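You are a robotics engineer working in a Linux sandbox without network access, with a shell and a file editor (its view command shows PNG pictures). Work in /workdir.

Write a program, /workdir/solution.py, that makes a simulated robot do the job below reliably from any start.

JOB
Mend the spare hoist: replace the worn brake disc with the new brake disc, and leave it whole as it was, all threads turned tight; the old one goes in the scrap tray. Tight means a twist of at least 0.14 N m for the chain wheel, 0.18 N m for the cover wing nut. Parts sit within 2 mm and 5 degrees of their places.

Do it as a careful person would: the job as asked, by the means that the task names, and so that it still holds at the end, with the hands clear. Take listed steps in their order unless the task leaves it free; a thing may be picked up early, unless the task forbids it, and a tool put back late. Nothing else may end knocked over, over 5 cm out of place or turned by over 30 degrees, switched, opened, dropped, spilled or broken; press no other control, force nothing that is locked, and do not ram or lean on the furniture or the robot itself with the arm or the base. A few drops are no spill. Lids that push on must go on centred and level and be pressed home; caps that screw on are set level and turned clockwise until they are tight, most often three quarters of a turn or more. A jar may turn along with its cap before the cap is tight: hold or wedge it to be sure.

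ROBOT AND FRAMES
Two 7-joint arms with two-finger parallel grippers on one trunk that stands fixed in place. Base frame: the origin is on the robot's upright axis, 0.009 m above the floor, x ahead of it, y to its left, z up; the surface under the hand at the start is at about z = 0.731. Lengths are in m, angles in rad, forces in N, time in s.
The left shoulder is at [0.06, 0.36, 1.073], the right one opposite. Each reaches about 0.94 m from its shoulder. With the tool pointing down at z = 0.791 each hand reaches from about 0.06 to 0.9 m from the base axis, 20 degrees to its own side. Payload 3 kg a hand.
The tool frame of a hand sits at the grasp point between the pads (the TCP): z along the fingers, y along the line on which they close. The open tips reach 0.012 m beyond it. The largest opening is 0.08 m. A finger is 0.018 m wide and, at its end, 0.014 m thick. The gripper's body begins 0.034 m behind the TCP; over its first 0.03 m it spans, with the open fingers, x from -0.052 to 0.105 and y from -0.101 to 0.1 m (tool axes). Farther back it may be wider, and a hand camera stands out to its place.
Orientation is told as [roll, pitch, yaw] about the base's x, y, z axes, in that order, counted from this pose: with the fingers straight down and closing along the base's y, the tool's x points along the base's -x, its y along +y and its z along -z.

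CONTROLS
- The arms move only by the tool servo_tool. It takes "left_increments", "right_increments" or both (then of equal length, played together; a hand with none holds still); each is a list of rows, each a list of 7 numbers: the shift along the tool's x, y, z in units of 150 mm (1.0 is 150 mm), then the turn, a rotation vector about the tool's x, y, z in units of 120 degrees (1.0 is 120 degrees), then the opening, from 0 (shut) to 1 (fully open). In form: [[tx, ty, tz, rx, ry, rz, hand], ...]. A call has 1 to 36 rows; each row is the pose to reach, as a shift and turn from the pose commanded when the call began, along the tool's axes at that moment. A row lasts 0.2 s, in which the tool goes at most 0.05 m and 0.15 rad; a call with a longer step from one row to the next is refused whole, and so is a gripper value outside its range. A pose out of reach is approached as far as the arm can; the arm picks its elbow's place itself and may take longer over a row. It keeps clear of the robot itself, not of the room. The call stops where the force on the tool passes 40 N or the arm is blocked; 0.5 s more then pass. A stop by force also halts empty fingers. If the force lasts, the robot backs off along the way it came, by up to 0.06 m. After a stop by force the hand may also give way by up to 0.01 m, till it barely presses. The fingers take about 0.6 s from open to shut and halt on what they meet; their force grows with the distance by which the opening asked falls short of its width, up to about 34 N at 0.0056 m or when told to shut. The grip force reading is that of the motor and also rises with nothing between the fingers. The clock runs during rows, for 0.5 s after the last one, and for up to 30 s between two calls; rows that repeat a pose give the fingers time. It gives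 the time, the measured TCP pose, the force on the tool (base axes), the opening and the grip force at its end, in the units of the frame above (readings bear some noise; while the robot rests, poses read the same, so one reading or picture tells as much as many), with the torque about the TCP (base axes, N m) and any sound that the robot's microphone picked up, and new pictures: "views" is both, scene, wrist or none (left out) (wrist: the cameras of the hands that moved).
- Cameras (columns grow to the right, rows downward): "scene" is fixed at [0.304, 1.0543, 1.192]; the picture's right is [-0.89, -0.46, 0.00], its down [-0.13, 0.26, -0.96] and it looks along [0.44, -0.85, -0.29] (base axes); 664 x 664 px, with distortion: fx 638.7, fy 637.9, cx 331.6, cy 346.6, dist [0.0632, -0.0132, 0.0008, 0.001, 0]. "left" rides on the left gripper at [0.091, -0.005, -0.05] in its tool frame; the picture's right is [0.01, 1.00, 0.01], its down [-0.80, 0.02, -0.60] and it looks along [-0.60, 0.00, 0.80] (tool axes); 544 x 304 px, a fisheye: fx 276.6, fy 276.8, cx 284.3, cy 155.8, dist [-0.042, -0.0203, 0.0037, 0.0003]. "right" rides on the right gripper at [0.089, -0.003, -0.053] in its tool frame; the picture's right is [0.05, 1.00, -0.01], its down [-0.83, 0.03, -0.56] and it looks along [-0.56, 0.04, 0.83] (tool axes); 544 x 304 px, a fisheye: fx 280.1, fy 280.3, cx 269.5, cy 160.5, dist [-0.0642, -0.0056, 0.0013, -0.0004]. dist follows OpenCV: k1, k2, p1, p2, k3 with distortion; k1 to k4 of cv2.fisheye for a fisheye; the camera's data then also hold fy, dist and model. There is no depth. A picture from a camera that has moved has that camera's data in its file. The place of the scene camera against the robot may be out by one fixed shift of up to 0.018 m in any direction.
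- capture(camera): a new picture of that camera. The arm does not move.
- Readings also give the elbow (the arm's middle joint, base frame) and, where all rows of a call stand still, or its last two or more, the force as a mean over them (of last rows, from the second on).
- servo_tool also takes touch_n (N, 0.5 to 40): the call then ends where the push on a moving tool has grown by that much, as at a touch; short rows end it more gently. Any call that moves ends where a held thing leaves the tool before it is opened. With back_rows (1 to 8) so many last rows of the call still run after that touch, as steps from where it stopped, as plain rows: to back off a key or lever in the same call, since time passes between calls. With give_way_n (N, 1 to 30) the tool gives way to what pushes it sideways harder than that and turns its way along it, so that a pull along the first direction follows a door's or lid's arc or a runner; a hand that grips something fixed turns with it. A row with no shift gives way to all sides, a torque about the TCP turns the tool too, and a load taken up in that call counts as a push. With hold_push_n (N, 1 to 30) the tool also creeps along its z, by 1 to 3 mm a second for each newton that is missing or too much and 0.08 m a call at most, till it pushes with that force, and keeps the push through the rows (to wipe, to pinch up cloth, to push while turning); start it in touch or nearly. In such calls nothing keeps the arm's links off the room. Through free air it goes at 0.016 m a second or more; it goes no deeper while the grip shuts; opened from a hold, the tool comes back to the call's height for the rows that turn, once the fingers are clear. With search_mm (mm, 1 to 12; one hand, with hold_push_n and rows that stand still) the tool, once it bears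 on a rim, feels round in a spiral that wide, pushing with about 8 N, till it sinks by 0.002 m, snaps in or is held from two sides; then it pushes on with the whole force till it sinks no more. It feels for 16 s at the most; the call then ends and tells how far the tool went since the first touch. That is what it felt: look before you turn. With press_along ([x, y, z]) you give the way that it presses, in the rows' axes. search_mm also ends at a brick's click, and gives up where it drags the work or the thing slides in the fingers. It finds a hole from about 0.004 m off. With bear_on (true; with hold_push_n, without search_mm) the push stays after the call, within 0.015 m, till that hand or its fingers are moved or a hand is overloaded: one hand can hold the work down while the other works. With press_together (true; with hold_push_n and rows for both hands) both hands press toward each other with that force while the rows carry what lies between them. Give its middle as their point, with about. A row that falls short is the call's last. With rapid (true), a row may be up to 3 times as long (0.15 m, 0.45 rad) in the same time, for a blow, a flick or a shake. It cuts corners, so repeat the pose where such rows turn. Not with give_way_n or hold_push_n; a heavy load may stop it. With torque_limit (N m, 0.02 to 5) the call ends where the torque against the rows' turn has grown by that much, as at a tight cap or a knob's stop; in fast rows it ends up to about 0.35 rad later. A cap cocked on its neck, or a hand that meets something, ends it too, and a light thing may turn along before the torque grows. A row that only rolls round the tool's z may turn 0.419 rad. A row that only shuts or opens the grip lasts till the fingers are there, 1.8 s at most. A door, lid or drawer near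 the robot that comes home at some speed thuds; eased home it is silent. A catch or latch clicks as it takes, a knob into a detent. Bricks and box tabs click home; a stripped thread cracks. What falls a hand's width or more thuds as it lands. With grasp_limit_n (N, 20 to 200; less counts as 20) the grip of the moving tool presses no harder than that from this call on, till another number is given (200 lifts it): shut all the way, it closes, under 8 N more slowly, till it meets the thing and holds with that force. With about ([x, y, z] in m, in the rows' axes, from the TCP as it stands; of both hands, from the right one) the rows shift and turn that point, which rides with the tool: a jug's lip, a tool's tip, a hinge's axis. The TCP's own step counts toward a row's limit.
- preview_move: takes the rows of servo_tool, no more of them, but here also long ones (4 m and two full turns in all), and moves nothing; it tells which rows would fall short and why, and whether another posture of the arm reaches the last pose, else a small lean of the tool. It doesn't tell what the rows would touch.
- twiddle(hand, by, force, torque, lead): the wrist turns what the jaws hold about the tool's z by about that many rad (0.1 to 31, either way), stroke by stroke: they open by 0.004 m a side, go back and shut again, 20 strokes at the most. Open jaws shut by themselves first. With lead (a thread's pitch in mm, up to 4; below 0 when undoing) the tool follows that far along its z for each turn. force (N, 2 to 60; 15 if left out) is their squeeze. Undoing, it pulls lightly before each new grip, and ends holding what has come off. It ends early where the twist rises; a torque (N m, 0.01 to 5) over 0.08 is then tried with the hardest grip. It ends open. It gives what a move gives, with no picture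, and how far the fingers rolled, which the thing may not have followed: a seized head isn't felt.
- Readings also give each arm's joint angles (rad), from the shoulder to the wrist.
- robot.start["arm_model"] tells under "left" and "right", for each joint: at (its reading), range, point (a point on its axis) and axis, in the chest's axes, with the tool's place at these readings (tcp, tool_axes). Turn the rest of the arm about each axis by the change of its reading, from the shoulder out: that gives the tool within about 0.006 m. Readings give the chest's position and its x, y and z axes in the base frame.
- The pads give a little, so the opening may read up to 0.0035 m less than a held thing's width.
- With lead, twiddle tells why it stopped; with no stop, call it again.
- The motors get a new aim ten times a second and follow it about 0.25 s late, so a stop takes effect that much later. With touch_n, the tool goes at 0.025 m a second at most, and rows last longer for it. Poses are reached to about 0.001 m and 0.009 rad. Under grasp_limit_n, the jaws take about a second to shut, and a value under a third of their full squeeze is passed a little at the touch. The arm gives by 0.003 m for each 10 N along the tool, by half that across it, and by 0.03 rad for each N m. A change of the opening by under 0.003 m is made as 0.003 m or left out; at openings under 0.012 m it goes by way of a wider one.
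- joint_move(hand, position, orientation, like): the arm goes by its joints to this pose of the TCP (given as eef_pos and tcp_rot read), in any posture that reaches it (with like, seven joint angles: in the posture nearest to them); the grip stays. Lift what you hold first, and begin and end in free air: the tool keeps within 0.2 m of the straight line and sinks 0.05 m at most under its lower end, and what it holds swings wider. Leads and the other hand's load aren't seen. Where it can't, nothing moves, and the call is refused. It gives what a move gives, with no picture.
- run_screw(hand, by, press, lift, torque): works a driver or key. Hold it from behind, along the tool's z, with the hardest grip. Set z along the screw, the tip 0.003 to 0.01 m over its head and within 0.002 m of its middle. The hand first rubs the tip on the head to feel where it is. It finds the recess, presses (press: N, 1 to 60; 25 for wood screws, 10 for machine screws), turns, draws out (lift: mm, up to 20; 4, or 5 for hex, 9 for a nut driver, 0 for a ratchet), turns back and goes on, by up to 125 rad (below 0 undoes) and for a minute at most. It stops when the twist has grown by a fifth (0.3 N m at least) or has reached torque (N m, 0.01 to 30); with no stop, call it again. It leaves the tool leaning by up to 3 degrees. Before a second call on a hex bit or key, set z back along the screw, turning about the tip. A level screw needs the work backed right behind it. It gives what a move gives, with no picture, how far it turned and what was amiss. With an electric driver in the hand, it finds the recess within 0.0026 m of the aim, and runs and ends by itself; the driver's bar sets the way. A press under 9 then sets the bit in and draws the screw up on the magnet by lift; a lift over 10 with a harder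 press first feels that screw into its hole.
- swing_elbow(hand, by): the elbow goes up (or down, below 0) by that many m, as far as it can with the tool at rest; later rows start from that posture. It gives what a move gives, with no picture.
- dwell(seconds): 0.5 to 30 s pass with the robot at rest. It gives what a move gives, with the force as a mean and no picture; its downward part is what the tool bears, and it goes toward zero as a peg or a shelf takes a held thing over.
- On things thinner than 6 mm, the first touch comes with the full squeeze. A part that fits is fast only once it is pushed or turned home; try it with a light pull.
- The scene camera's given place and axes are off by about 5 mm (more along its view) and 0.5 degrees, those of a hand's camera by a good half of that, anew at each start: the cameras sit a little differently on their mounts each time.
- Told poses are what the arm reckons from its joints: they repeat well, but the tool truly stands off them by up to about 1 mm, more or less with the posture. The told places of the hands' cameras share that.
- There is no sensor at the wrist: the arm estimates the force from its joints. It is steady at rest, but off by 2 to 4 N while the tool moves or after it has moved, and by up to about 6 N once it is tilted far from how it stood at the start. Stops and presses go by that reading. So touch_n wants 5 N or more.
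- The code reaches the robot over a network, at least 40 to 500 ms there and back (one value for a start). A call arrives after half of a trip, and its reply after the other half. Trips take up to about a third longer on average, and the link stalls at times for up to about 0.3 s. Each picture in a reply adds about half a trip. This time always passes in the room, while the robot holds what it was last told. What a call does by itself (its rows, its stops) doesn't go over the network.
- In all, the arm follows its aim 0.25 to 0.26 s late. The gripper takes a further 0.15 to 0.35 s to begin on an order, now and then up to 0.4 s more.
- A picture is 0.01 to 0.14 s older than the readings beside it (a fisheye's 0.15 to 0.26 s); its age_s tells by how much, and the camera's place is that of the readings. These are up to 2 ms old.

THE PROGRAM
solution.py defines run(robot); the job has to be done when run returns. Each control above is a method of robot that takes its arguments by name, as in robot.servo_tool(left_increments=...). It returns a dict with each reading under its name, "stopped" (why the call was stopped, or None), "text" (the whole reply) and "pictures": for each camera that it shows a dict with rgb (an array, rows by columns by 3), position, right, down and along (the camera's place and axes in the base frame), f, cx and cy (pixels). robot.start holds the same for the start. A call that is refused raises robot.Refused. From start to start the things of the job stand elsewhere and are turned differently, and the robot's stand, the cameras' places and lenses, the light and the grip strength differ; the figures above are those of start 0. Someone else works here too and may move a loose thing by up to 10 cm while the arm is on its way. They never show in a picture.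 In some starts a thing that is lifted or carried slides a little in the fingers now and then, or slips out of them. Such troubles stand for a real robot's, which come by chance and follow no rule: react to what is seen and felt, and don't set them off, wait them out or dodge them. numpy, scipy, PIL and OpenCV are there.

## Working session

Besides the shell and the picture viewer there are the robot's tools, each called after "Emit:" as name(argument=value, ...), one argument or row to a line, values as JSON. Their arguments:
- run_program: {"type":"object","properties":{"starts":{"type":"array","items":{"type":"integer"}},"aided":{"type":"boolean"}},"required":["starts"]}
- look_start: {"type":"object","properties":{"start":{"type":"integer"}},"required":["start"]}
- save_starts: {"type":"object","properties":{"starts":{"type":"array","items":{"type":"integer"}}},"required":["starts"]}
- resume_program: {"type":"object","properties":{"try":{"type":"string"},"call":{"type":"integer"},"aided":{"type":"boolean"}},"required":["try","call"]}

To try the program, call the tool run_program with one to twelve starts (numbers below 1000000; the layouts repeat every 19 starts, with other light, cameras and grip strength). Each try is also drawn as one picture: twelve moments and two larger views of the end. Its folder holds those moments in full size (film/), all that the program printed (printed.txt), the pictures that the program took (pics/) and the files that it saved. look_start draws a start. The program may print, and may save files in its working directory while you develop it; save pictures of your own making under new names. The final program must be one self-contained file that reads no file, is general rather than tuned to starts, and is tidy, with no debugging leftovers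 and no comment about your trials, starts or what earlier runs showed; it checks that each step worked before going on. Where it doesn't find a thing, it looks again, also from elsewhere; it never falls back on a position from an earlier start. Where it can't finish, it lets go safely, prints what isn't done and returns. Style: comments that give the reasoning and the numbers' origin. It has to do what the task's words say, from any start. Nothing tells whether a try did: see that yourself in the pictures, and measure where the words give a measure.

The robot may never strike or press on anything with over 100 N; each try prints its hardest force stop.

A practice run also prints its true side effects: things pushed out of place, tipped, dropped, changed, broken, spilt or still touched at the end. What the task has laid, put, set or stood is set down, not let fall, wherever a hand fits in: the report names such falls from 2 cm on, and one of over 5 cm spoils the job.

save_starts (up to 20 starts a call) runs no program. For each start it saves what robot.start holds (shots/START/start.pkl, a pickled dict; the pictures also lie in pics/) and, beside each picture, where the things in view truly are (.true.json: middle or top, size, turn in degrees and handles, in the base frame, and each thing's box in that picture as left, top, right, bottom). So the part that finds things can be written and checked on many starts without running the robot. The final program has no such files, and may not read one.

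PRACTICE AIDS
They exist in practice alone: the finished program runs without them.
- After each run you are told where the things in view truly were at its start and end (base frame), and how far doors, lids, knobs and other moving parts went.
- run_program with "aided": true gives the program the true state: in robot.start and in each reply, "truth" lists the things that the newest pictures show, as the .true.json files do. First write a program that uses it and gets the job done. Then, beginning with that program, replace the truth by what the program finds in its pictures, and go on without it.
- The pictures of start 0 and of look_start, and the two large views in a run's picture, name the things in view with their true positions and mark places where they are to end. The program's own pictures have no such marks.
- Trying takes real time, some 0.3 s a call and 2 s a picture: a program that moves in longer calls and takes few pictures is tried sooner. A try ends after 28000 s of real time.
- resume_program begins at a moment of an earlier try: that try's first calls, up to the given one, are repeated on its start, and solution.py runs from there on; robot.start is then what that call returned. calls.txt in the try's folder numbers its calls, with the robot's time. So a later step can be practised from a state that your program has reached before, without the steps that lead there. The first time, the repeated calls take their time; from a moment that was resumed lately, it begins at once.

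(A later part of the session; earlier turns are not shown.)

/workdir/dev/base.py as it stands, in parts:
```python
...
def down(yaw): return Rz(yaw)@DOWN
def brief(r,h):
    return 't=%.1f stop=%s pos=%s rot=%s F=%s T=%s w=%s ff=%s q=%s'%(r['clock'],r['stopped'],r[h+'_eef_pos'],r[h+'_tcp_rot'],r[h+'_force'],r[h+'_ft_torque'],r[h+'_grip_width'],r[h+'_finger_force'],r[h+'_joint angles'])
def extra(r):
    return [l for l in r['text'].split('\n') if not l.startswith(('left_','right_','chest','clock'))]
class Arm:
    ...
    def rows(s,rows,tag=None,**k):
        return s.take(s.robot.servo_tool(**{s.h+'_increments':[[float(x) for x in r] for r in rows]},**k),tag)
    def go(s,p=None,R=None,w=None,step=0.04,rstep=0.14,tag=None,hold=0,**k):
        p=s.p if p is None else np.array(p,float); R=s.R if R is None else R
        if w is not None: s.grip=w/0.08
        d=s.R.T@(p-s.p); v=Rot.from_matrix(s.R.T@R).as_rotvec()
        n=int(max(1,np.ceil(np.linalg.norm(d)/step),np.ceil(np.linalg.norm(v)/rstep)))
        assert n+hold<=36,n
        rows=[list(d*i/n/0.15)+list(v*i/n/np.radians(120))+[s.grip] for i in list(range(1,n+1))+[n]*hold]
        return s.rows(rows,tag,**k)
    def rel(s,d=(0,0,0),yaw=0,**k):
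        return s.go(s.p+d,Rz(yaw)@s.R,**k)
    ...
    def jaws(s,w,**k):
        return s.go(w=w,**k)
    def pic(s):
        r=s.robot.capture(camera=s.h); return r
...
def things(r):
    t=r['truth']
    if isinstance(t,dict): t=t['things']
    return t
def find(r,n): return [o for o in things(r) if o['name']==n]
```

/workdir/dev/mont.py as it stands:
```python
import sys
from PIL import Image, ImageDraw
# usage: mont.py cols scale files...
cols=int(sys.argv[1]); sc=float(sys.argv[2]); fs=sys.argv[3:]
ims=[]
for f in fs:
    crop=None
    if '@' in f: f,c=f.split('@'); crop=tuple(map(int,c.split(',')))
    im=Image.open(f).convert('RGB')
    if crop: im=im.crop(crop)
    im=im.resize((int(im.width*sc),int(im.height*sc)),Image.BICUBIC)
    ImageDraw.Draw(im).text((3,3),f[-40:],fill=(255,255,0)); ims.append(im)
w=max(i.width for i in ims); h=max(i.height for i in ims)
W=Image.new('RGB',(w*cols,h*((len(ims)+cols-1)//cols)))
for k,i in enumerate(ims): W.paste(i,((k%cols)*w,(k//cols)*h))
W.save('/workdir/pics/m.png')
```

View /workdir/pics/m.png

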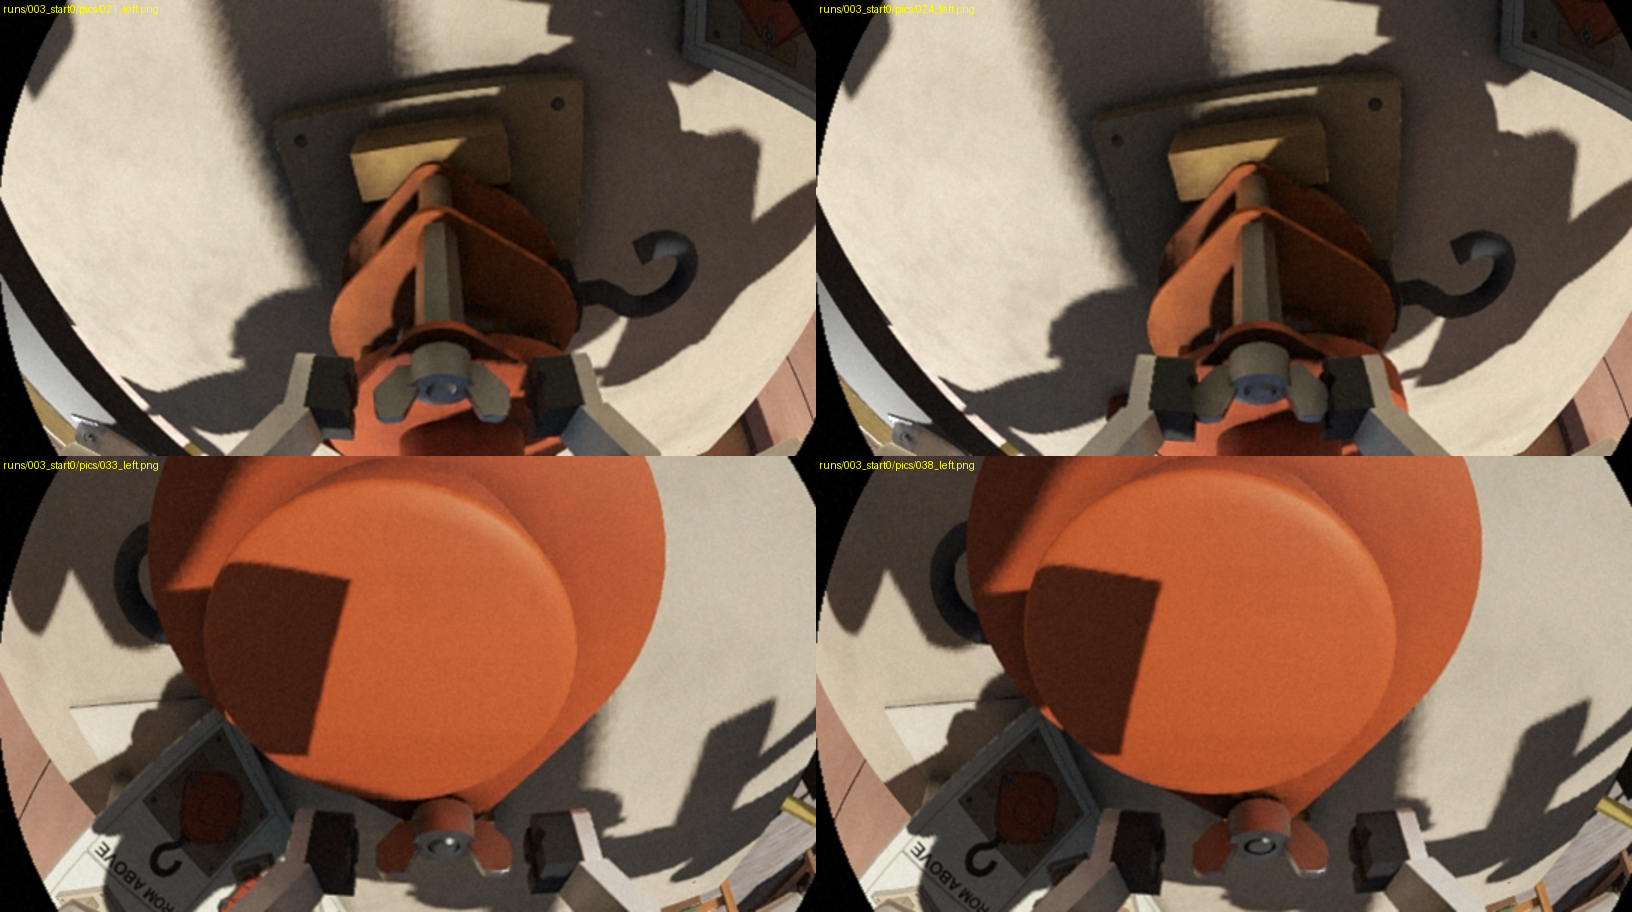

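```bash
cd /workdir; sed -i "s/ ff=%s q=%s'%/ ff=%s'%/; s/,r\[h+'_joint angles'\])$/)/" dev/base.py; sed -i "s/return \[l for l in r\['text'\].split/return [l.replace(\" joints allow a turn about the tool's z of\",'') for l in r['text'].split/" dev/base.py; cat > dev/e1.py <<'E'
def nuts(r): return [(o['centre'],o['yaw'],o['tilt'],o['foot_top_z']) for o in find(r,'cover wing nut')]
def run(robot):
    L=Arm(robot,'left')
    for k in range(14):
        L.grip=0.046/0.08
        L.rows([[0,0,0,0,0,np.pi*i/8/np.radians(120),L.grip] for i in range(1,9)]+[[0,0,0,0,0,1.5,0]]*2)
        r=L.rows([[0,0,-0.000625*i/8/0.15,0,0,-np.pi*i/8/np.radians(120),0] for i in list(range(1,9))+[8,8]],'turn'); print(nuts(r))
        r=L.rows([[0,0,-0.003/0.15,0,0,0,0]]*3,'pull'); print(nuts(r))
        free=L.F[2]>-2.5
        if free: break
        L.rows([[0,0,0.003/0.15,0,0,0,0]]*2+[[0,0,0.003/0.15,0,0,0,0.046/0.08]])
    L.grip=0
    L.pic()
    L.rel([0,0,0.015],tag='up',touch_n=8); L.pic()
E
cat dev/base.py dev/e1.py > solution.py
```

```text
(no output)
```

Emit:
resume_program(
  try="003_start0",
  call=31,
  aided=true,
)

```text
start 0: the program ran to its end; ended at 130 s after 38 calls; force stops 0; side effects: hoist nut is still touched; picture: runs/004_start0/film.png
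truly, at the start (base frame, m): bronze backing ring middle [0.732, 0.133, 0.819], turned -85.0 degrees; ratchet middle [0.732, 0.133, 0.826], turned -85.0 degrees; new brake disc middle [0.721, 0.386, 0.75], turned 64.0 degrees; hoist cover middle [0.732, 0.133, 0.868], turned -85.0 degrees; chain wheel middle [0.732, 0.133, 0.853], turned -85.0 degrees; cover wing nut middle [0.726, 0.195, 0.873], turned 176.0 degrees; cover wing nut middle [0.738, 0.071, 0.872], turned -91.0 degrees; worn brake disc middle [0.732, 0.133, 0.833], turned -85.0 degrees; hoist scrap top [0.646, -0.1, 0.735], turned -69.0 degrees; scrap tray middle [0.646, -0.1, 0.745], turned -69.0 degrees
truly, at the end (base frame, m): bronze backing ring middle [0.732, 0.133, 0.819], turned -85.0 degrees; ratchet middle [0.732, 0.133, 0.826], turned -85.0 degrees; new brake disc middle [0.721, 0.386, 0.75], turned 64.0 degrees; hoist cover middle [0.731, 0.132, 0.868], turned -85.0 degrees; chain wheel middle [0.732, 0.133, 0.853], turned -85.0 degrees; cover wing nut middle [0.726, 0.196, 0.898], turned -2.0 degrees; cover wing nut middle [0.738, 0.071, 0.872], turned -91.0 degrees; worn brake disc middle [0.732, 0.133, 0.833], turned -85.0 degrees; hoist scrap top [0.646, -0.1, 0.735], turned -69.0 degrees; disc rest middle [0.724, 0.385, 0.739], turned -105.0 degrees; scrap tray middle [0.646, -0.1, 0.745], turned -69.0 degrees; hoist leaflet middle [0.958, 0.471, 0.87], turned -89.0 degrees
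=[0.726, 0.1958, 0.8843] rot=[-0.002, 0.003, 1.497] F=[4.0, -2.2, -4.0] T=[-0.02, -0.22, -0.08] w=0.0327 ff=34.3 ['left: [5.76, -0.698]']
[([0.726, 0.195, 0.877], -2.0, 0, [0.868, 0.887]), ([0.738, 0.071, 0.872], -91.0, 0, [0.863, 0.882])]
turn t=99.2 stop=None pos=[0.7261, 0.1957, 0.885] rot=[-0.004, 0.002, 1.506] F=[0.6, -3.3, -0.1] T=[0.1, -0.16, 0.06] w=0.0326 ff=34.4 ['left: [5.76, -0.698]']
[([0.726, 0.195, 0.878], 179.0, 0, [0.869, 0.887]), ([0.738, 0.071, 0.872], -91.0, 0, [0.863, 0.882])]
pull t=100.5 stop=None pos=[0.7261, 0.1957, 0.885] rot=[-0.004, 0.002, 1.508] F=[2.4, -3.8, -5.5] T=[0.09, -0.22, 0.05] w=0.0326 ff=34.0 ['left: [5.76, -0.698]']
[([0.726, 0.195, 0.878], 179.0, 0, [0.869, 0.887]), ([0.738, 0.071, 0.872], -91.0, 0, [0.863, 0.882])]
turn t=108.3 stop=None pos=[0.7262, 0.1958, 0.8856] rot=[-0.004, 0.0, 1.503] F=[1.0, -3.1, 0.2] T=[0.07, -0.18, -0.06] w=0.0326 ff=34.4 ['left: [5.76, -0.698]']
[([0.726, 0.195, 0.879], -2.0, 0, [0.869, 0.888]), ([0.738, 0.071, 0.872], -91.0, 0, [0.863, 0.882])]
pull t=109.6 stop=None pos=[0.7262, 0.1958, 0.8856] rot=[-0.002, 0.0, 1.503] F=[3.3, -3.5, -5.3] T=[0.07, -0.23, -0.07] w=0.0326 ff=34.6 ['left: [5.76, -0.698]']
[([0.726, 0.195, 0.879], -2.0, 0, [0.869, 0.888]), ([0.738, 0.071, 0.872], -91.0, 0, [0.863, 0.882])]
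turn t=117.9 stop=None pos=[0.7261, 0.1955, 0.8858] rot=[0.0, 0.002, 1.508] F=[-1.6, -2.8, 1.5] T=[-0.16, -0.07, -0.14] w=0.0327 ff=34.1 ['left: [5.76, -0.698]']
[([0.726, 0.195, 0.879], 179.0, 0, [0.87, 0.888]), ([0.738, 0.071, 0.872], -91.0, 0, [0.863, 0.882])]
pull t=119.2 stop=None pos=[0.7261, 0.1955, 0.8858] rot=[0.002, 0.002, 1.508] F=[0.3, -3.0, -4.0] T=[-0.17, -0.11, -0.14] w=0.0327 ff=33.7 ['left: [5.76, -0.698]']
[([0.726, 0.195, 0.879], 179.0, 0, [0.87, 0.888]), ([0.738, 0.071, 0.872], -91.0, 0, [0.863, 0.882])]
turn t=127.2 stop=None pos=[0.726, 0.1961, 0.8864] rot=[0.0, 0.0, 1.501] F=[1.3, -1.7, 1.8] T=[-0.15, 0.02, -0.14] w=0.0327 ff=33.6 ['left: [5.76, -0.698]']
[([0.726, 0.195, 0.88], -2.0, 0, [0.87, 0.889]), ([0.738, 0.071, 0.872], -91.0, 0, [0.863, 0.882])]
pull t=128.5 stop=None pos=[0.7261, 0.1961, 0.8898] rot=[0.002, 0.0, 1.501] F=[0.1, 0.0, 0.9] T=[-0.13, -0.05, -0.15] w=0.0327 ff=34.2 ['left: [5.76, -0.698]']
[([0.726, 0.196, 0.883], -2.0, 0, [0.874, 0.892]), ([0.738, 0.071, 0.872], -91.0, 0, [0.863, 0.882])]
up t=130.0 stop=None pos=[0.726, 0.1966, 0.9044] rot=[0.002, 0.0, 1.501] F=[0.0, 0.0, 1.2] T=[0.03, -0.08, -0.12] w=0.0327 ff=33.8 ['left: [5.76, -0.698]']
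```

```bash
cd /workdir; d=$(ls -d runs/* | tail -1); echo $d; cat $d/printed.txt; python3 dev/mont.py 2 1.5 $(ls $d/pics/*left.png | tail -n 2)
```

```text
runs/004_start0
turn t=52.1 stop=None pos=[0.7261, 0.1953, 0.8815] rot=[0.0, 0.0, 1.506] F=[-1.5, -3.4, 1.1] T=[0.02, -0.19, -0.14] w=0.0327 ff=33.2 ['left: [5.76, -0.698]']
[([0.726, 0.195, 0.875], -3.0, 0, [0.866, 0.884]), ([0.738, 0.071, 0.872], -91.0, 0, [0.863, 0.882])]
pull t=53.4 stop=None pos=[0.7261, 0.1953, 0.8815] rot=[0.001, 0.0, 1.506] F=[-0.2, -3.6, -4.3] T=[0.02, -0.23, -0.14] w=0.0327 ff=33.9 ['left: [5.76, -0.698]']
[([0.726, 0.195, 0.875], -3.0, 0, [0.866, 0.884]), ([0.738, 0.071, 0.872], -91.0, 0, [0.863, 0.882])]
turn t=61.6 stop=None pos=[0.7262, 0.1959, 0.8822] rot=[-0.002, 0.002, 1.504] F=[2.3, -2.0, 1.5] T=[-0.16, -0.02, 0.02] w=0.0327 ff=33.5 ['left: [5.76, -0.698]']
[([0.726, 0.195, 0.876], 177.0, 0, [0.866, 0.885]), ([0.738, 0.071, 0.872], -91.0, 0, [0.863, 0.882])]
pull t=62.8 stop=None pos=[0.7262, 0.1959, 0.8822] rot=[-0.002, 0.002, 1.504] F=[4.6, -2.8, -4.2] T=[-0.15, -0.11, 0.03] w=0.0327 ff=34.2 ['left: [5.76, -0.698]']
[([0.726, 0.195, 0.876], 177.0, 0, [0.866, 0.885]), ([0.738, 0.071, 0.872], -91.0, 0, [0.863, 0.882])]
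turn t=71.2 stop=None pos=[0.7261, 0.1956, 0.8834] rot=[-0.002, 0.002, 1.506] F=[0.3, -2.3, 1.0] T=[-0.14, -0.12, -0.14] w=0.0326 ff=34.3 ['left: [5.76, -0.698]']
[([0.726, 0.195, 0.876], -2.0, 0, [0.867, 0.885]), ([0.738, 0.071, 0.872], -91.0, 0, [0.863, 0.882])]
pull t=72.4 stop=None pos=[0.7261, 0.1956, 0.8834] rot=[-0.002, 0.002, 1.506] F=[2.0, -2.9, -2.7] T=[-0.13, -0.15, -0.11] w=0.0326 ff=33.3 ['left: [5.76, -0.698]']
[([0.726, 0.195, 0.876], -2.0, 0, [0.867, 0.885]), ([0.738, 0.071, 0.872], -91.0, 0, [0.863, 0.882])]
turn t=80.2 stop=None pos=[0.726, 0.1955, 0.8835] rot=[0.0, 0.003, 1.508] F=[1.9, -3.2, 0.7] T=[-0.01, 0.06, 0.02] w=0.0327 ff=33.7 ['left: [5.76, -0.698]']
[([0.726, 0.195, 0.877], 178.0, 0, [0.868, 0.886]), ([0.738, 0.071, 0.872], -91.0, 0, [0.863, 0.882])]
pull t=81.5 stop=None pos=[0.726, 0.1955, 0.8835] rot=[-0.002, 0.003, 1.508] F=[3.9, -3.5, -4.7] T=[-0.04, -0.04, 0.0] w=0.0327 ff=34.0 ['left: [5.76, -0.698]']
[([0.726, 0.195, 0.877], 178.0, 0, [0.868, 0.886]), ([0.738, 0.071, 0.872], -91.0, 0, [0.863, 0.882])]
turn t=89.8 stop=None pos=[0.726, 0.1958, 0.8843] rot=[-0.002, 0.002, 1.499] F=[0.0, -0.2, 2.0] T=[0.0, -0.18, -0.06] w=0.0326 ff=34.3 ['left: [5.76, -0.698]']
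[([0.726, 0.195, 0.877], -2.0, 0, [0.868, 0.887]), ([0.738, 0.071, 0.872], -91.0, 0, [0.863, 0.882])]
pull t=91.1 stop=None pos=[0.726, 0.1958, 0.8843] rot=[-0.002, 0.003, 1.497] F=[4.0, -2.2, -4.0] T=[-0.02, -0.22, -0.08] w=0.0327 ff=34.3 ['left: [5.76, -0.698]']
[([0.726, 0.195, 0.877], -2.0, 0, [0.868, 0.887]), ([0.738, 0.071, 0.872], -91.0, 0, [0.863, 0.882])]
turn t=99.2 stop=None pos=[0.7261, 0.1957, 0.885] rot=[-0.004, 0.002, 1.506] F=[0.6, -3.3, -0.1] T=[0.1, -0.16, 0.06] w=0.0326 ff=34.4 ['left: [5.76, -0.698]']
[([0.726, 0.195, 0.878], 179.0, 0, [0.869, 0.887]), ([0.738, 0.071, 0.872], -91.0, 0, [0.863, 0.882])]
pull t=100.5 stop=None pos=[0.7261, 0.1957, 0.885] rot=[-0.004, 0.002, 1.508] F=[2.4, -3.8, -5.5] T=[0.09, -0.22, 0.05] w=0.0326 ff=34.0 ['left: [5.76, -0.698]']
[([0.726, 0.195, 0.878], 179.0, 0, [0.869, 0.887]), ([0.738, 0.071, 0.872], -91.0, 0, [0.863, 0.882])]
turn t=108.3 stop=None pos=[0.7262, 0.1958, 0.8856] rot=[-0.004, 0.0, 1.503] F=[1.0, -3.1, 0.2] T=[0.07, -0.18, -0.06] w=0.0326 ff=34.4 ['left: [5.76, -0.698]']
[([0.726, 0.195, 0.879], -2.0, 0, [0.869, 0.888]), ([0.738, 0.071, 0.872], -91.0, 0, [0.863, 0.882])]
pull t=109.6 stop=None pos=[0.7262, 0.1958, 0.8856] rot=[-0.002, 0.0, 1.503] F=[3.3, -3.5, -5.3] T=[0.07, -0.23, -0.07] w=0.0326 ff=34.6 ['left: [5.76, -0.698]']
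[([0.726, 0.195, 0.879], -2.0, 0, [0.869, 0.888]), ([0.738, 0.071, 0.872], -91.0, 0, [0.863, 0.882])]
turn t=117.9 stop=None pos=[0.7261, 0.1955, 0.8858] rot=[0.0, 0.002, 1.508] F=[-1.6, -2.8, 1.5] T=[-0.16, -0.07, -0.14] w=0.0327 ff=34.1 ['left: [5.76, -0.698]']
[([0.726, 0.195, 0.879], 179.0, 0, [0.87, 0.888]), ([0.738, 0.071, 0.872], -91.0, 0, [0.863, 0.882])]
pull t=119.2 stop=None pos=[0.7261, 0.1955, 0.8858] rot=[0.002, 0.002, 1.508] F=[0.3, -3.0, -4.0] T=[-0.17, -0.11, -0.14] w=0.0327 ff=33.7 ['left: [5.76, -0.698]']
[([0.726, 0.195, 0.879], 179.0, 0, [0.87, 0.888]), ([0.738, 0.071, 0.872], -91.0, 0, [0.863, 0.882])]
turn t=127.2 stop=None pos=[0.726, 0.1961, 0.8864] rot=[0.0, 0.0, 1.501] F=[1.3, -1.7, 1.8] T=[-0.15, 0.02, -0.14] w=0.0327 ff=33.6 ['left: [5.76, -0.698]']
[([0.726, 0.195, 0.88], -2.0, 0, [0.87, 0.889]), ([0.738, 0.071, 0.872], -91.0, 0, [0.863, 0.882])]
pull t=128.5 stop=None pos=[0.7261, 0.1961, 0.8898] rot=[0.002, 0.0, 1.501] F=[0.1, 0.0, 0.9] T=[-0.13, -0.05, -0.15] w=0.0327 ff=34.2 ['left: [5.76, -0.698]']
[([0.726, 0.196, 0.883], -2.0, 0, [0.874, 0.892]), ([0.738, 0.071, 0.872], -91.0, 0, [0.863, 0.882])]
up t=130.0 stop=None pos=[0.726, 0.1966, 0.9044] rot=[0.002, 0.0, 1.501] F=[0.0, 0.0, 1.2] T=[0.03, -0.08, -0.12] w=0.0327 ff=33.8 ['left: [5.76, -0.698]']
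```

View /workdir/pics/m.png

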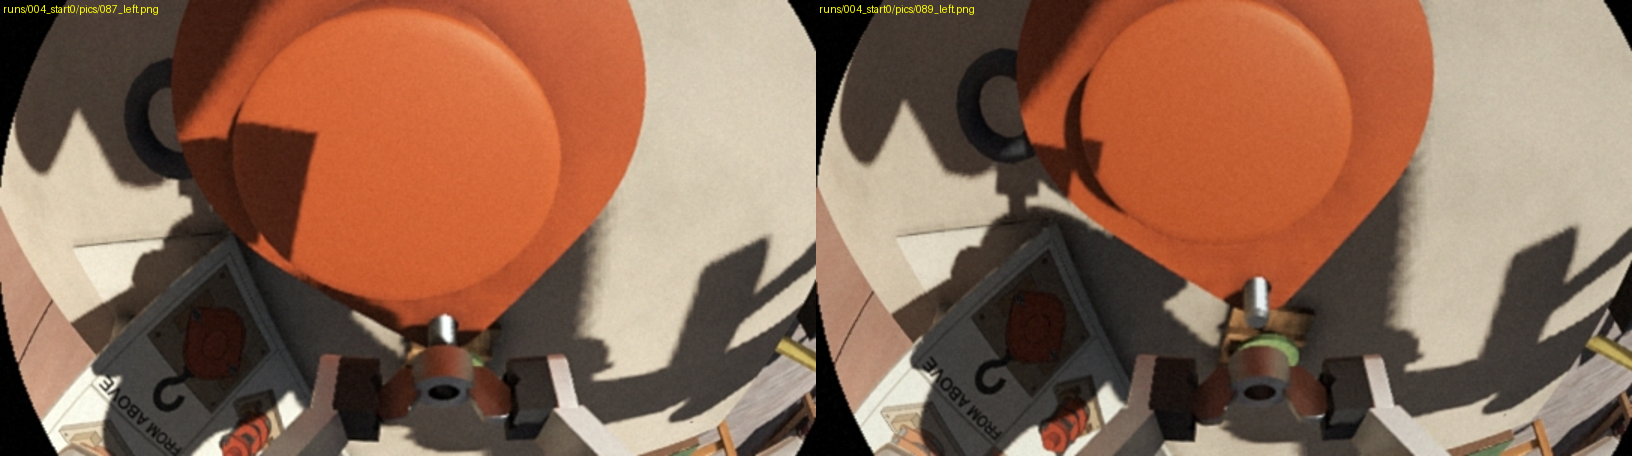

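```bash
cd /workdir; cat >> dev/base.py <<'E'
def tt(r,*names):
    print('   T:',[(o['name'],o['centre'],o['yaw'],o['tilt'],o['foot_top_z']) for o in things(r) if any(n in o['name'] for n in names)])
def unscrew(L,wopen,pitch,n=20,stroke=np.pi,pull=0.003,name='nut'):
    for k in range(n):
        L.rows([[0,0,0,0,0,0,0]])
        r=L.rows([[0,0,-pitch*stroke/2/np.pi*i/8/0.15,0,0,-stroke*i/8/np.radians(120),0] for i in list(range(1,9))+[8]])
        z=L.p[2]
        r=L.rows([[0,0,-pull/0.15,0,0,0,0]]*2,'pull'); tt(r,name)
        L.grip=0
        if L.p[2]-z>pull*0.6: return True
        L.rows([[0,0,pull/0.15,0,0,0,0]]*2+[[0,0,pull/0.15,0,0,0,wopen/0.08]]+[[0,0,pull/0.15,0,0,stroke*i/8/np.radians(120),wopen/0.08] for i in list(range(1,9))+[8]])
E
cat > dev/e1.py <<'E'
def run(robot):
    L=Arm(robot,'left')
    L.go([0.726,0.196,0.94],down(0))
    L.go([0.55,0.25,0.94],down(0))
    L.go([0.55,0.25,0.76],down(0),tag='over')
    r=L.rel([0,0,-0.02],touch_n=5,step=0.002,tag='touch'); r=L.pic(); tt(r,'nut')
    L.jaws(0.05); L.rel([0,0,0.04]); r=L.pic(); tt(r,'nut')
    L.go([0.55,0.25,0.94],down(0))
    L.go([0.7375,0.071,0.94],down(0))
    L.go([0.7375,0.071,0.94],down(-np.pi/2-0.02+np.pi/2),hold=2,tag='o',w=0.046)
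    L.pic()
    L.go([0.7375,0.071,0.879],down(-0.02),hold=2,tag='o',step=0.02)
    L.jaws(0); L.rel(yaw=1.4,tag='t'); L.jaws(0.046); L.rel(yaw=-np.pi/2);L.rel(yaw=-np.pi/2,tag='b')
    unscrew(L,0.046,0.00125)
    L.rel([0,0,0.05]); L.go([0.55,0.17,0.94],down(0))
    L.go([0.55,0.17,0.76],down(0),tag='over')
    r=L.rel([0,0,-0.02],touch_n=5,step=0.002,tag='touch'); r=L.pic(); tt(r,'nut')
    L.jaws(0.05); L.rel([0,0,0.04]); r=L.pic(); tt(r,'nut')
    L.go([0.55,0.17,0.94],down(0),w=0.08)
    L.go([0.7317,0.133,0.94],down(0.087),hold=2);L.pic()
    L.go([0.7317,0.133,0.880],down(0.087),hold=2,tag='cov')
    r=L.jaws(0,tag='shut'); tt(r,'cover');L.pic()
    r=L.rel([0,0,0.02],step=0.003,touch_n=12,tag='lift'); tt(r,'cover');L.pic()
    r=L.rel([0,0,0.05],step=0.01,tag='lift'); tt(r,'cover');L.pic()
    L.go([0.53,0.38,0.95],down(0.087))
    L.go([0.53,0.38,0.78],down(0.087))
    r=L.rel([0,0,-0.03],touch_n=5,step=0.002,tag='touch'); tt(r,'cover')
    L.jaws(0.08); L.rel([0,0,0.06]); r=L.pic(); tt(r,'cover')
    L.go([0.53,0.38,0.95],down(0))
    for y in (0,-1.5,1.5):
        L.go([0.7317,0.133,0.92],down(y),hold=2); r=L.pic()
    print(things(r))
    L.go([0.7317,0.133,0.92],down(0)); robot.capture(camera='scene')
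E
cat dev/base.py dev/e1.py > solution.py
```

```text
(no output)
```

Emit:
resume_program(
  try="004_start0",
  call=69,
  aided=true,
)

```text
start 0: the program ran to its end; ended at 312 s after 98 calls; force stops 0; side effects: none; picture: runs/005_start0/film.png
truly, at the start (base frame, m): bronze backing ring middle [0.732, 0.133, 0.819], turned -85.0 degrees; ratchet middle [0.732, 0.133, 0.826], turned -85.0 degrees; new brake disc middle [0.721, 0.386, 0.75], turned 64.0 degrees; hoist cover middle [0.732, 0.133, 0.868], turned -85.0 degrees; chain wheel middle [0.732, 0.133, 0.853], turned -85.0 degrees; cover wing nut middle [0.726, 0.195, 0.873], turned 176.0 degrees; cover wing nut middle [0.738, 0.071, 0.872], turned -91.0 degrees; worn brake disc middle [0.732, 0.133, 0.833], turned -85.0 degrees; hoist scrap top [0.646, -0.1, 0.735], turned -69.0 degrees; scrap tray middle [0.646, -0.1, 0.745], turned -69.0 degrees
truly, at the end (base frame, m): bronze backing ring middle [0.732, 0.133, 0.819], turned -85.0 degrees; ratchet middle [0.732, 0.133, 0.826], turned -85.0 degrees; new brake disc middle [0.721, 0.386, 0.75], turned 64.0 degrees; hoist cover middle [0.531, 0.38, 0.752], turned -84.0 degrees; chain wheel middle [0.732, 0.133, 0.853], turned -85.0 degrees; shaft cap middle [0.732, 0.133, 0.877], turned -85.0 degrees; cover wing nut middle [0.55, 0.25, 0.74], turned -87.0 degrees; cover wing nut middle [0.548, 0.168, 0.74], turned -85.0 degrees; worn brake disc middle [0.732, 0.133, 0.833], turned -85.0 degrees; hoist scrap top [0.646, -0.1, 0.735], turned -69.0 degrees; scrap tray middle [0.646, -0.1, 0.745], turned -69.0 degrees; disc rest middle [0.724, 0.385, 0.739], turned -105.0 degrees; hoist leaflet middle [0.958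, 0.471, 0.87], turned -89.0 degrees
, 0.002, 0.095] F=[1.1, -0.4, 0.0] T=[0.07, 0.11, -0.06] w=0.0482 ff=33.9 ['left: [4.538, -2.793]', "stopped in row 11 (left hand): the force on the tool changed by as much as was asked; the commanded pose now lies on the row's line, as far along as the tool got"]
   T: [('hoist cover', [0.531, 0.379, 0.752], -84.0, 0, [0.731, 0.774]), ('cover wing nut', [0.55, 0.25, 0.74], -87.0, 0, [0.731, 0.749]), ('cover wing nut', [0.548, 0.168, 0.74], -85.0, 0, [0.731, 0.749])]
   T: [('hoist cover', [0.531, 0.38, 0.752], -84.0, 0, [0.731, 0.774]), ('cover wing nut', [0.55, 0.25, 0.74], -87.0, 0, [0.731, 0.749]), ('cover wing nut', [0.548, 0.168, 0.74], -85.0, 0, [0.731, 0.749])]
[{'name': 'bronze backing ring', 'centre': [0.732, 0.133, 0.819], 'size': [0.053, 0.053, 0.006], 'yaw': -85.0, 'tilt': 0, 'foot_top_z': [0.816, 0.822]}, {'name': 'ratchet', 'centre': [0.732, 0.133, 0.826], 'size': [0.061, 0.061, 0.009], 'yaw': -85.0, 'tilt': 0, 'foot_top_z': [0.822, 0.83]}, {'name': 'new brake disc', 'centre': [0.721, 0.386, 0.75], 'size': [0.053, 0.053, 0.006], 'yaw': 64.0, 'tilt': 0, 'foot_top_z': [0.748, 0.753]}, {'name': 'hoist cover', 'centre': [0.531, 0.38, 0.752], 'size': [0.147, 0.103, 0.043], 'yaw': -84.0, 'tilt': 0, 'foot_top_z': [0.731, 0.774]}, {'name': 'chain wheel', 'centre': [0.732, 0.133, 0.853], 'size': [0.091, 0.091, 0.033], 'yaw': -85.0, 'tilt': 0, 'foot_top_z': [0.836, 0.87]}, {'name': 'shaft cap', 'centre': [0.732, 0.133, 0.877], 'size': [0.023, 0.023, 0.014], 'yaw': -85.0, 'tilt': 0, 'foot_top_z': [0.87, 0.884]}, {'name': 'cover wing nut', 'centre': [0.55, 0.25, 0.74], 'size': [0.034, 0.016, 0.018], 'yaw': -87.0, 'tilt': 0, 'foot_top_z': [0.731, 0.749]}, {'name': 'cover wing nut', 'centre': [0.548, 0.168, 0.74], 'size': [0.034, 0.016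, 0.018], 'yaw': -85.0, 'tilt': 0, 'foot_top_z': [0.731, 0.749]}, {'name': 'worn brake disc', 'centre': [0.732, 0.133, 0.833], 'size': [0.053, 0.053, 0.006], 'yaw': -85.0, 'tilt': 0, 'foot_top_z': [0.83, 0.836]}, {'name': 'hoist scrap', 'top': [0.646, -0.1, 0.735], 'size': [0.131, 0.098], 'yaw': -69.0}, {'name': 'scrap tray', 'centre': [0.646, -0.1, 0.745], 'size': [0.137, 0.104, 0.029], 'yaw': -69.0, 'tilt': 0, 'foot_top_z': [0.731, 0.76]}, {'name': 'disc rest', 'centre': [0.724, 0.385, 0.739], 'size': [0.089, 0.065, 0.017], 'yaw': -105.0, 'tilt': 0, 'foot_top_z': [0.731, 0.748]}, {'name': 'hoist leaflet', 'centre': [0.958, 0.471, 0.87], 'size': [0.439, 0.201, 0.278], 'yaw': -89.0, 'tilt': 0, 'foot_top_z': [0.731, 1.009]}]
```

```bash
cd /workdir; d=$(ls -d runs/* | tail -1); echo $d; grep -v -A1 '^pull' $d/printed.txt | awk '/^pull/{n++; if(n<11){getline; next}} {print}' | cut -c1-260; python3 dev/mont.py 3 1.2 $(ls $d/pics/*left.png | tail -n 12)
```

```text
runs/005_start0
over t=136.6 stop=None pos=[0.5494, 0.2514, 0.7596] rot=[0.002, 0.0, 0.005] F=[-0.5, -0.2, 2.0] T=[-0.02, -0.06, -0.01] w=0.0327 ff=34.2 ['left: [4.712, -2.618]']
touch t=139.3 stop=stopped in row 10 (left hand): the force on the tool changed by as much as was asked; the commanded pose now lies on the row's line, as far along as the tool got pos=[0.5498, 0.2509, 0.7469] rot=[0.003, 0.0, 0.003] F=[0.0, -0.4, 2.1] T=[0.05
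   T: [('cover wing nut', [0.55, 0.25, 0.74], -87.0, 0, [0.731, 0.75]), ('cover wing nut', [0.738, 0.071, 0.872], -91.0, 0, [0.863, 0.882])]
   T: [('cover wing nut', [0.55, 0.25, 0.74], -87.0, 0, [0.731, 0.749]), ('cover wing nut', [0.738, 0.071, 0.872], -91.0, 0, [0.863, 0.882])]
o t=146.7 stop=None pos=[0.7372, 0.0704, 0.9393] rot=[0.0, 0.003, -0.011] F=[-0.3, 0.1, 2.6] T=[-0.18, -0.2, -0.04] w=0.0457 ff=0.3 ['left: [4.363, -1.92]']
o t=148.8 stop=None pos=[0.7376, 0.0702, 0.8798] rot=[0.001, -0.003, -0.025] F=[1.2, -2.0, 4.8] T=[0.24, 0.04, 0.02] w=0.0454 ff=0.1 ['left: [4.363, -1.92]']
t t=153.3 stop=None pos=[0.7381, 0.0708, 0.8791] rot=[0.002, 0.0, 1.377] F=[0.4, -1.1, 2.1] T=[0.02, -0.04, -0.08] w=0.0327 ff=33.4 ['left: [5.76, -0.524]']
b t=160.7 stop=None pos=[0.738, 0.0711, 0.8792] rot=[0.005, -0.004, -1.772] F=[0.3, -0.4, 0.9] T=[0.11, -0.07, -0.03] w=0.0457 ff=0.1 ['left: [2.618, -3.665]']
pull t=253.6 stop=None pos=[0.7384, 0.0727, 0.8862] rot=[-0.002, 0.0, 1.384] F=[5.8, 0.2, -2.6] T=[0.12, 0.08, -0.05] w=0.0327 ff=33.9 ['left: [5.76, -0.524]']
   T: [('cover wing nut', [0.55, 0.25, 0.74], -87.0, 0, [0.731, 0.749]), ('cover wing nut', [0.738, 0.071, 0.879], 174.0, 0, [0.87, 0.888])]
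pull t=262.4 stop=None pos=[0.7381, 0.0719, 0.889] rot=[0.0, 0.002, 1.378] F=[1.2, 3.1, 0.9] T=[-0.08, -0.1, -0.04] w=0.0325 ff=34.3 ['left: [5.76, -0.524]']
   T: [('cover wing nut', [0.55, 0.25, 0.74], -87.0, 0, [0.731, 0.749]), ('cover wing nut', [0.737, 0.07, 0.882], -6.0, 0, [0.873, 0.892])]
over t=267.9 stop=None pos=[0.5501, 0.1697, 0.7598] rot=[-0.002, 0.002, 0.004] F=[-0.9, 0.2, 0.8] T=[-0.03, -0.11, 0.02] w=0.0325 ff=33.8 ['left: [4.712, -2.443]']
touch t=270.4 stop=stopped in row 9 (left hand): the force on the tool changed by as much as was asked; the commanded pose now lies on the row's line, as far along as the tool got pos=[0.5499, 0.1689, 0.7469] rot=[-0.002, 0.003, 0.004] F=[0.2, 0.3, 1.5] T=[-0.
   T: [('cover wing nut', [0.55, 0.25, 0.74], -87.0, 0, [0.731, 0.749]), ('cover wing nut', [0.548, 0.168, 0.74], -85.0, 0, [0.731, 0.75])]
   T: [('cover wing nut', [0.55, 0.25, 0.74], -87.0, 0, [0.731, 0.749]), ('cover wing nut', [0.548, 0.168, 0.74], -85.0, 0, [0.731, 0.749])]
cov t=278.5 stop=None pos=[0.732, 0.133, 0.8802] rot=[0.0, 0.003, 0.084] F=[0.6, 0.6, 1.7] T=[0.01, 0.08, -0.01] w=0.0795 ff=0.0 ['left: [4.363, -2.094]']
shut t=280.3 stop=None pos=[0.7319, 0.1331, 0.8804] rot=[0.002, 0.003, 0.084] F=[0.6, 0.5, 1.3] T=[-0.05, 0.1, 0.0] w=0.0481 ff=33.7 ['left: [4.363, -2.094]']
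   T: [('hoist cover', [0.732, 0.132, 0.868], -84.0, 0, [0.846, 0.889]), ('cover wing nut', [0.55, 0.25, 0.74], -87.0, 0, [0.731, 0.749]), ('cover wing nut', [0.548, 0.168, 0.74], -85.0, 0, [0.731, 0.749])]
lift t=282.6 stop=None pos=[0.7315, 0.1334, 0.8999] rot=[0.002, 0.003, 0.084] F=[-0.5, -0.8, -1.4] T=[0.08, -0.06, -0.12] w=0.0481 ff=33.9 ['left: [4.363, -2.094]']
   T: [('hoist cover', [0.732, 0.132, 0.887], -85.0, 0, [0.866, 0.909]), ('cover wing nut', [0.55, 0.25, 0.74], -87.0, 0, [0.731, 0.749]), ('cover wing nut', [0.548, 0.168, 0.74], -85.0, 0, [0.731, 0.749])]
lift t=284.7 stop=None pos=[0.732, 0.1325, 0.9497] rot=[0.002, 0.003, 0.084] F=[-0.2, -0.2, -1.0] T=[-0.11, -0.15, -0.15] w=0.0482 ff=34.0 ['left: [4.363, -1.92]']
   T: [('hoist cover', [0.732, 0.132, 0.937], -85.0, 0, [0.916, 0.959]), ('cover wing nut', [0.55, 0.25, 0.74], -87.0, 0, [0.731, 0.749]), ('cover wing nut', [0.548, 0.168, 0.74], -85.0, 0, [0.731, 0.749])]
touch t=291.8 stop=stopped in row 11 (left hand): the force on the tool changed by as much as was asked; the commanded pose now lies on the row's line, as far along as the tool got pos=[0.531, 0.3803, 0.7646] rot=[-0.002, 0.002, 0.095] F=[1.1, -0.4, 0.0] T=[0.
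   T: [('hoist cover', [0.531, 0.379, 0.752], -84.0, 0, [0.731, 0.774]), ('cover wing nut', [0.55, 0.25, 0.74], -87.0, 0, [0.731, 0.749]), ('cover wing nut', [0.548, 0.168, 0.74], -85.0, 0, [0.731, 0.749])]
   T: [('hoist cover', [0.531, 0.38, 0.752], -84.0, 0, [0.731, 0.774]), ('cover wing nut', [0.55, 0.25, 0.74], -87.0, 0, [0.731, 0.749]), ('cover wing nut', [0.548, 0.168, 0.74], -85.0, 0, [0.731, 0.749])]
[{'name': 'bronze backing ring', 'centre': [0.732, 0.133, 0.819], 'size': [0.053, 0.053, 0.006], 'yaw': -85.0, 'tilt': 0, 'foot_top_z': [0.816, 0.822]}, {'name': 'ratchet', 'centre': [0.732, 0.133, 0.826], 'size': [0.061, 0.061, 0.009], 'yaw': -85.0, 'tilt': 0
```

View /workdir/pics/m.png

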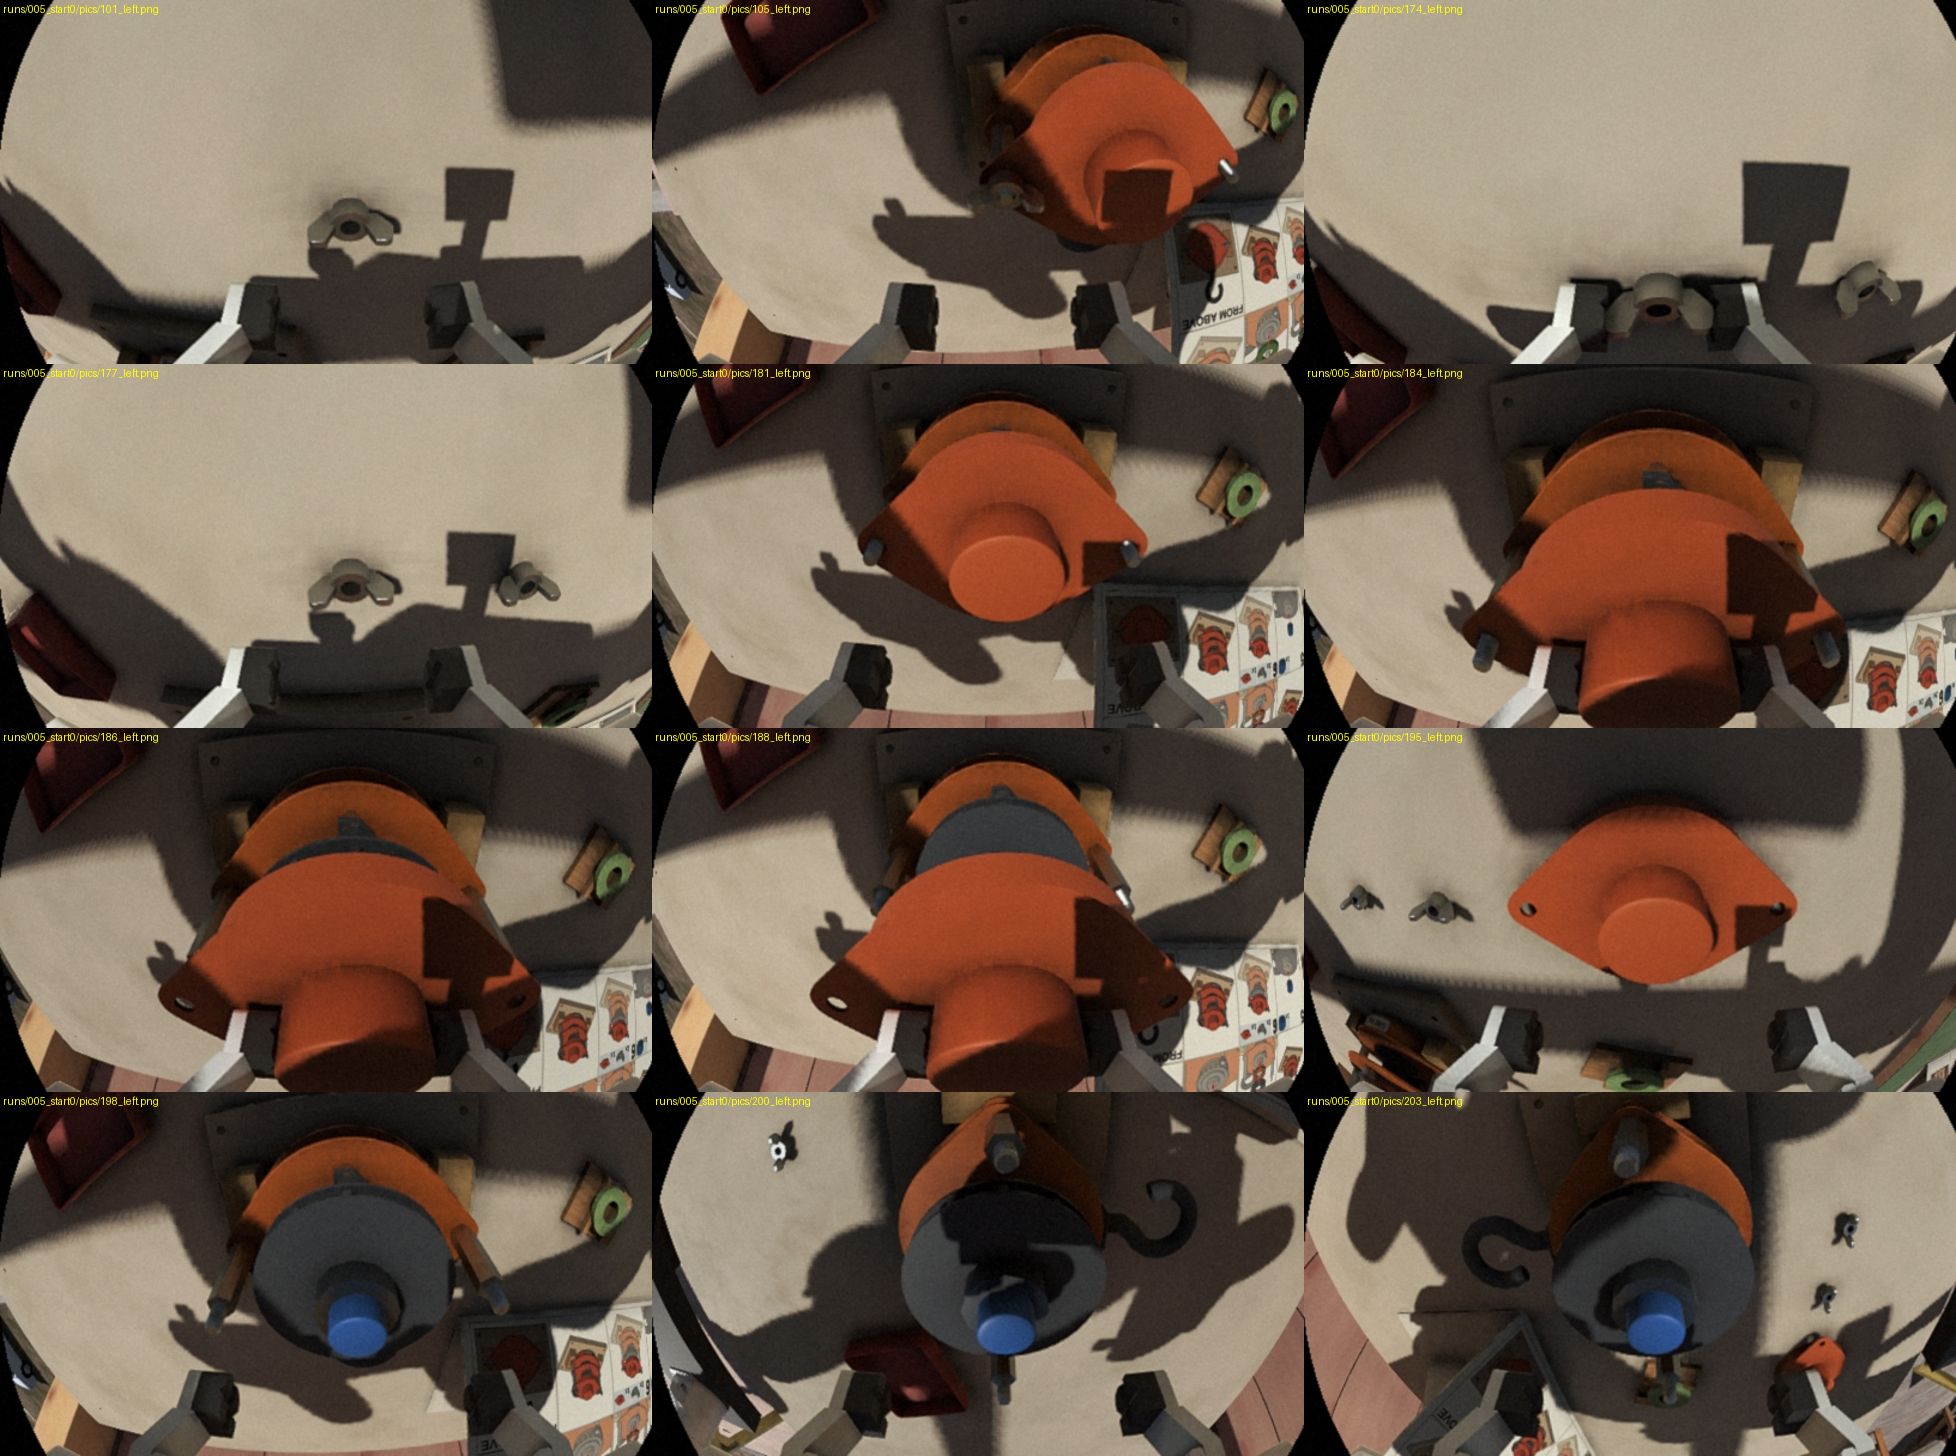

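```bash
cd /workdir; sed -i "s/return 't=%.1f stop=%s pos/return 't=%.1f stop=%.40s pos/; s/if not l.startswith(('left_'/if not l.startswith(('stopped in','left_'/" dev/base.py; tail -2 runs/005_start0/calls.txt; cat > dev/e1.py <<'E'
def run(robot):
    L=Arm(robot,'left')
    c=np.array([0.7317,0.133])
    L.go([*c,0.92],down(0),w=0.04,hold=2)
    L.go([*c,0.884],down(0),hold=2,tag='cap')
    r=L.jaws(0,tag='shut'); tt(r,'cap');L.pic()
    z=L.p[2]
    for i in range(10):
        r=L.rows([[0,0,-0.0015/0.15,0,0,0,0]]*2,'pull'); tt(r,'cap')
    L.pic()
    L.rel([0,0,0.04]);L.go([0.55,0.09,0.94],down(0))
    L.go([0.55,0.09,0.76],down(0),tag='over')
    r=L.rel([0,0,-0.02],touch_n=5,step=0.002,tag='touch'); tt(r,'cap')
    L.jaws(0.05); L.rel([0,0,0.04]); r=L.pic(); tt(r,'cap')
    L.go([0.55,0.09,0.94],down(0))
    L.go([*c,0.92],down(0),w=0.055,hold=2);L.pic()
    L.go([*c,0.92],down(-1.5),w=0.055,hold=2)
    L.go([*c,0.869],down(-1.5),hold=2,tag='hub',touch_n=6)
    r=L.jaws(0,tag='shut');L.pic()
    unscrew(L,0.05,0.003,name='wheel')
    L.pic()
    L.rel([0,0,0.03],step=0.003,touch_n=12,tag='lift');L.pic()
    L.rel([0,0,0.05]);L.go([0.55,0.0,0.95],down(0))
    L.go([0.5,0.0,0.78],down(0),tag='over')
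    r=L.rel([0,0,-0.03],touch_n=5,step=0.002,tag='touch'); tt(r,'wheel')
    L.jaws(0.06); L.rel([0,0,0.04]); r=L.pic(); tt(r,'wheel')
    L.go([0.5,0.0,0.94],down(0),w=0.08)
    L.go([*c,0.92],down(-1.5),hold=2);L.pic()
    L.go([*c,0.92],down(1.5),hold=2);L.pic()
    L.go([*c,0.92],down(0),hold=2);L.pic()
    L.go([*c,0.90],down(0),hold=2);L.pic()
    robot.capture(camera='scene')
E
cat dev/base.py dev/e1.py > solution.py
```

```text
166 311.6 s servo_tool
167 311.8 s capture
```

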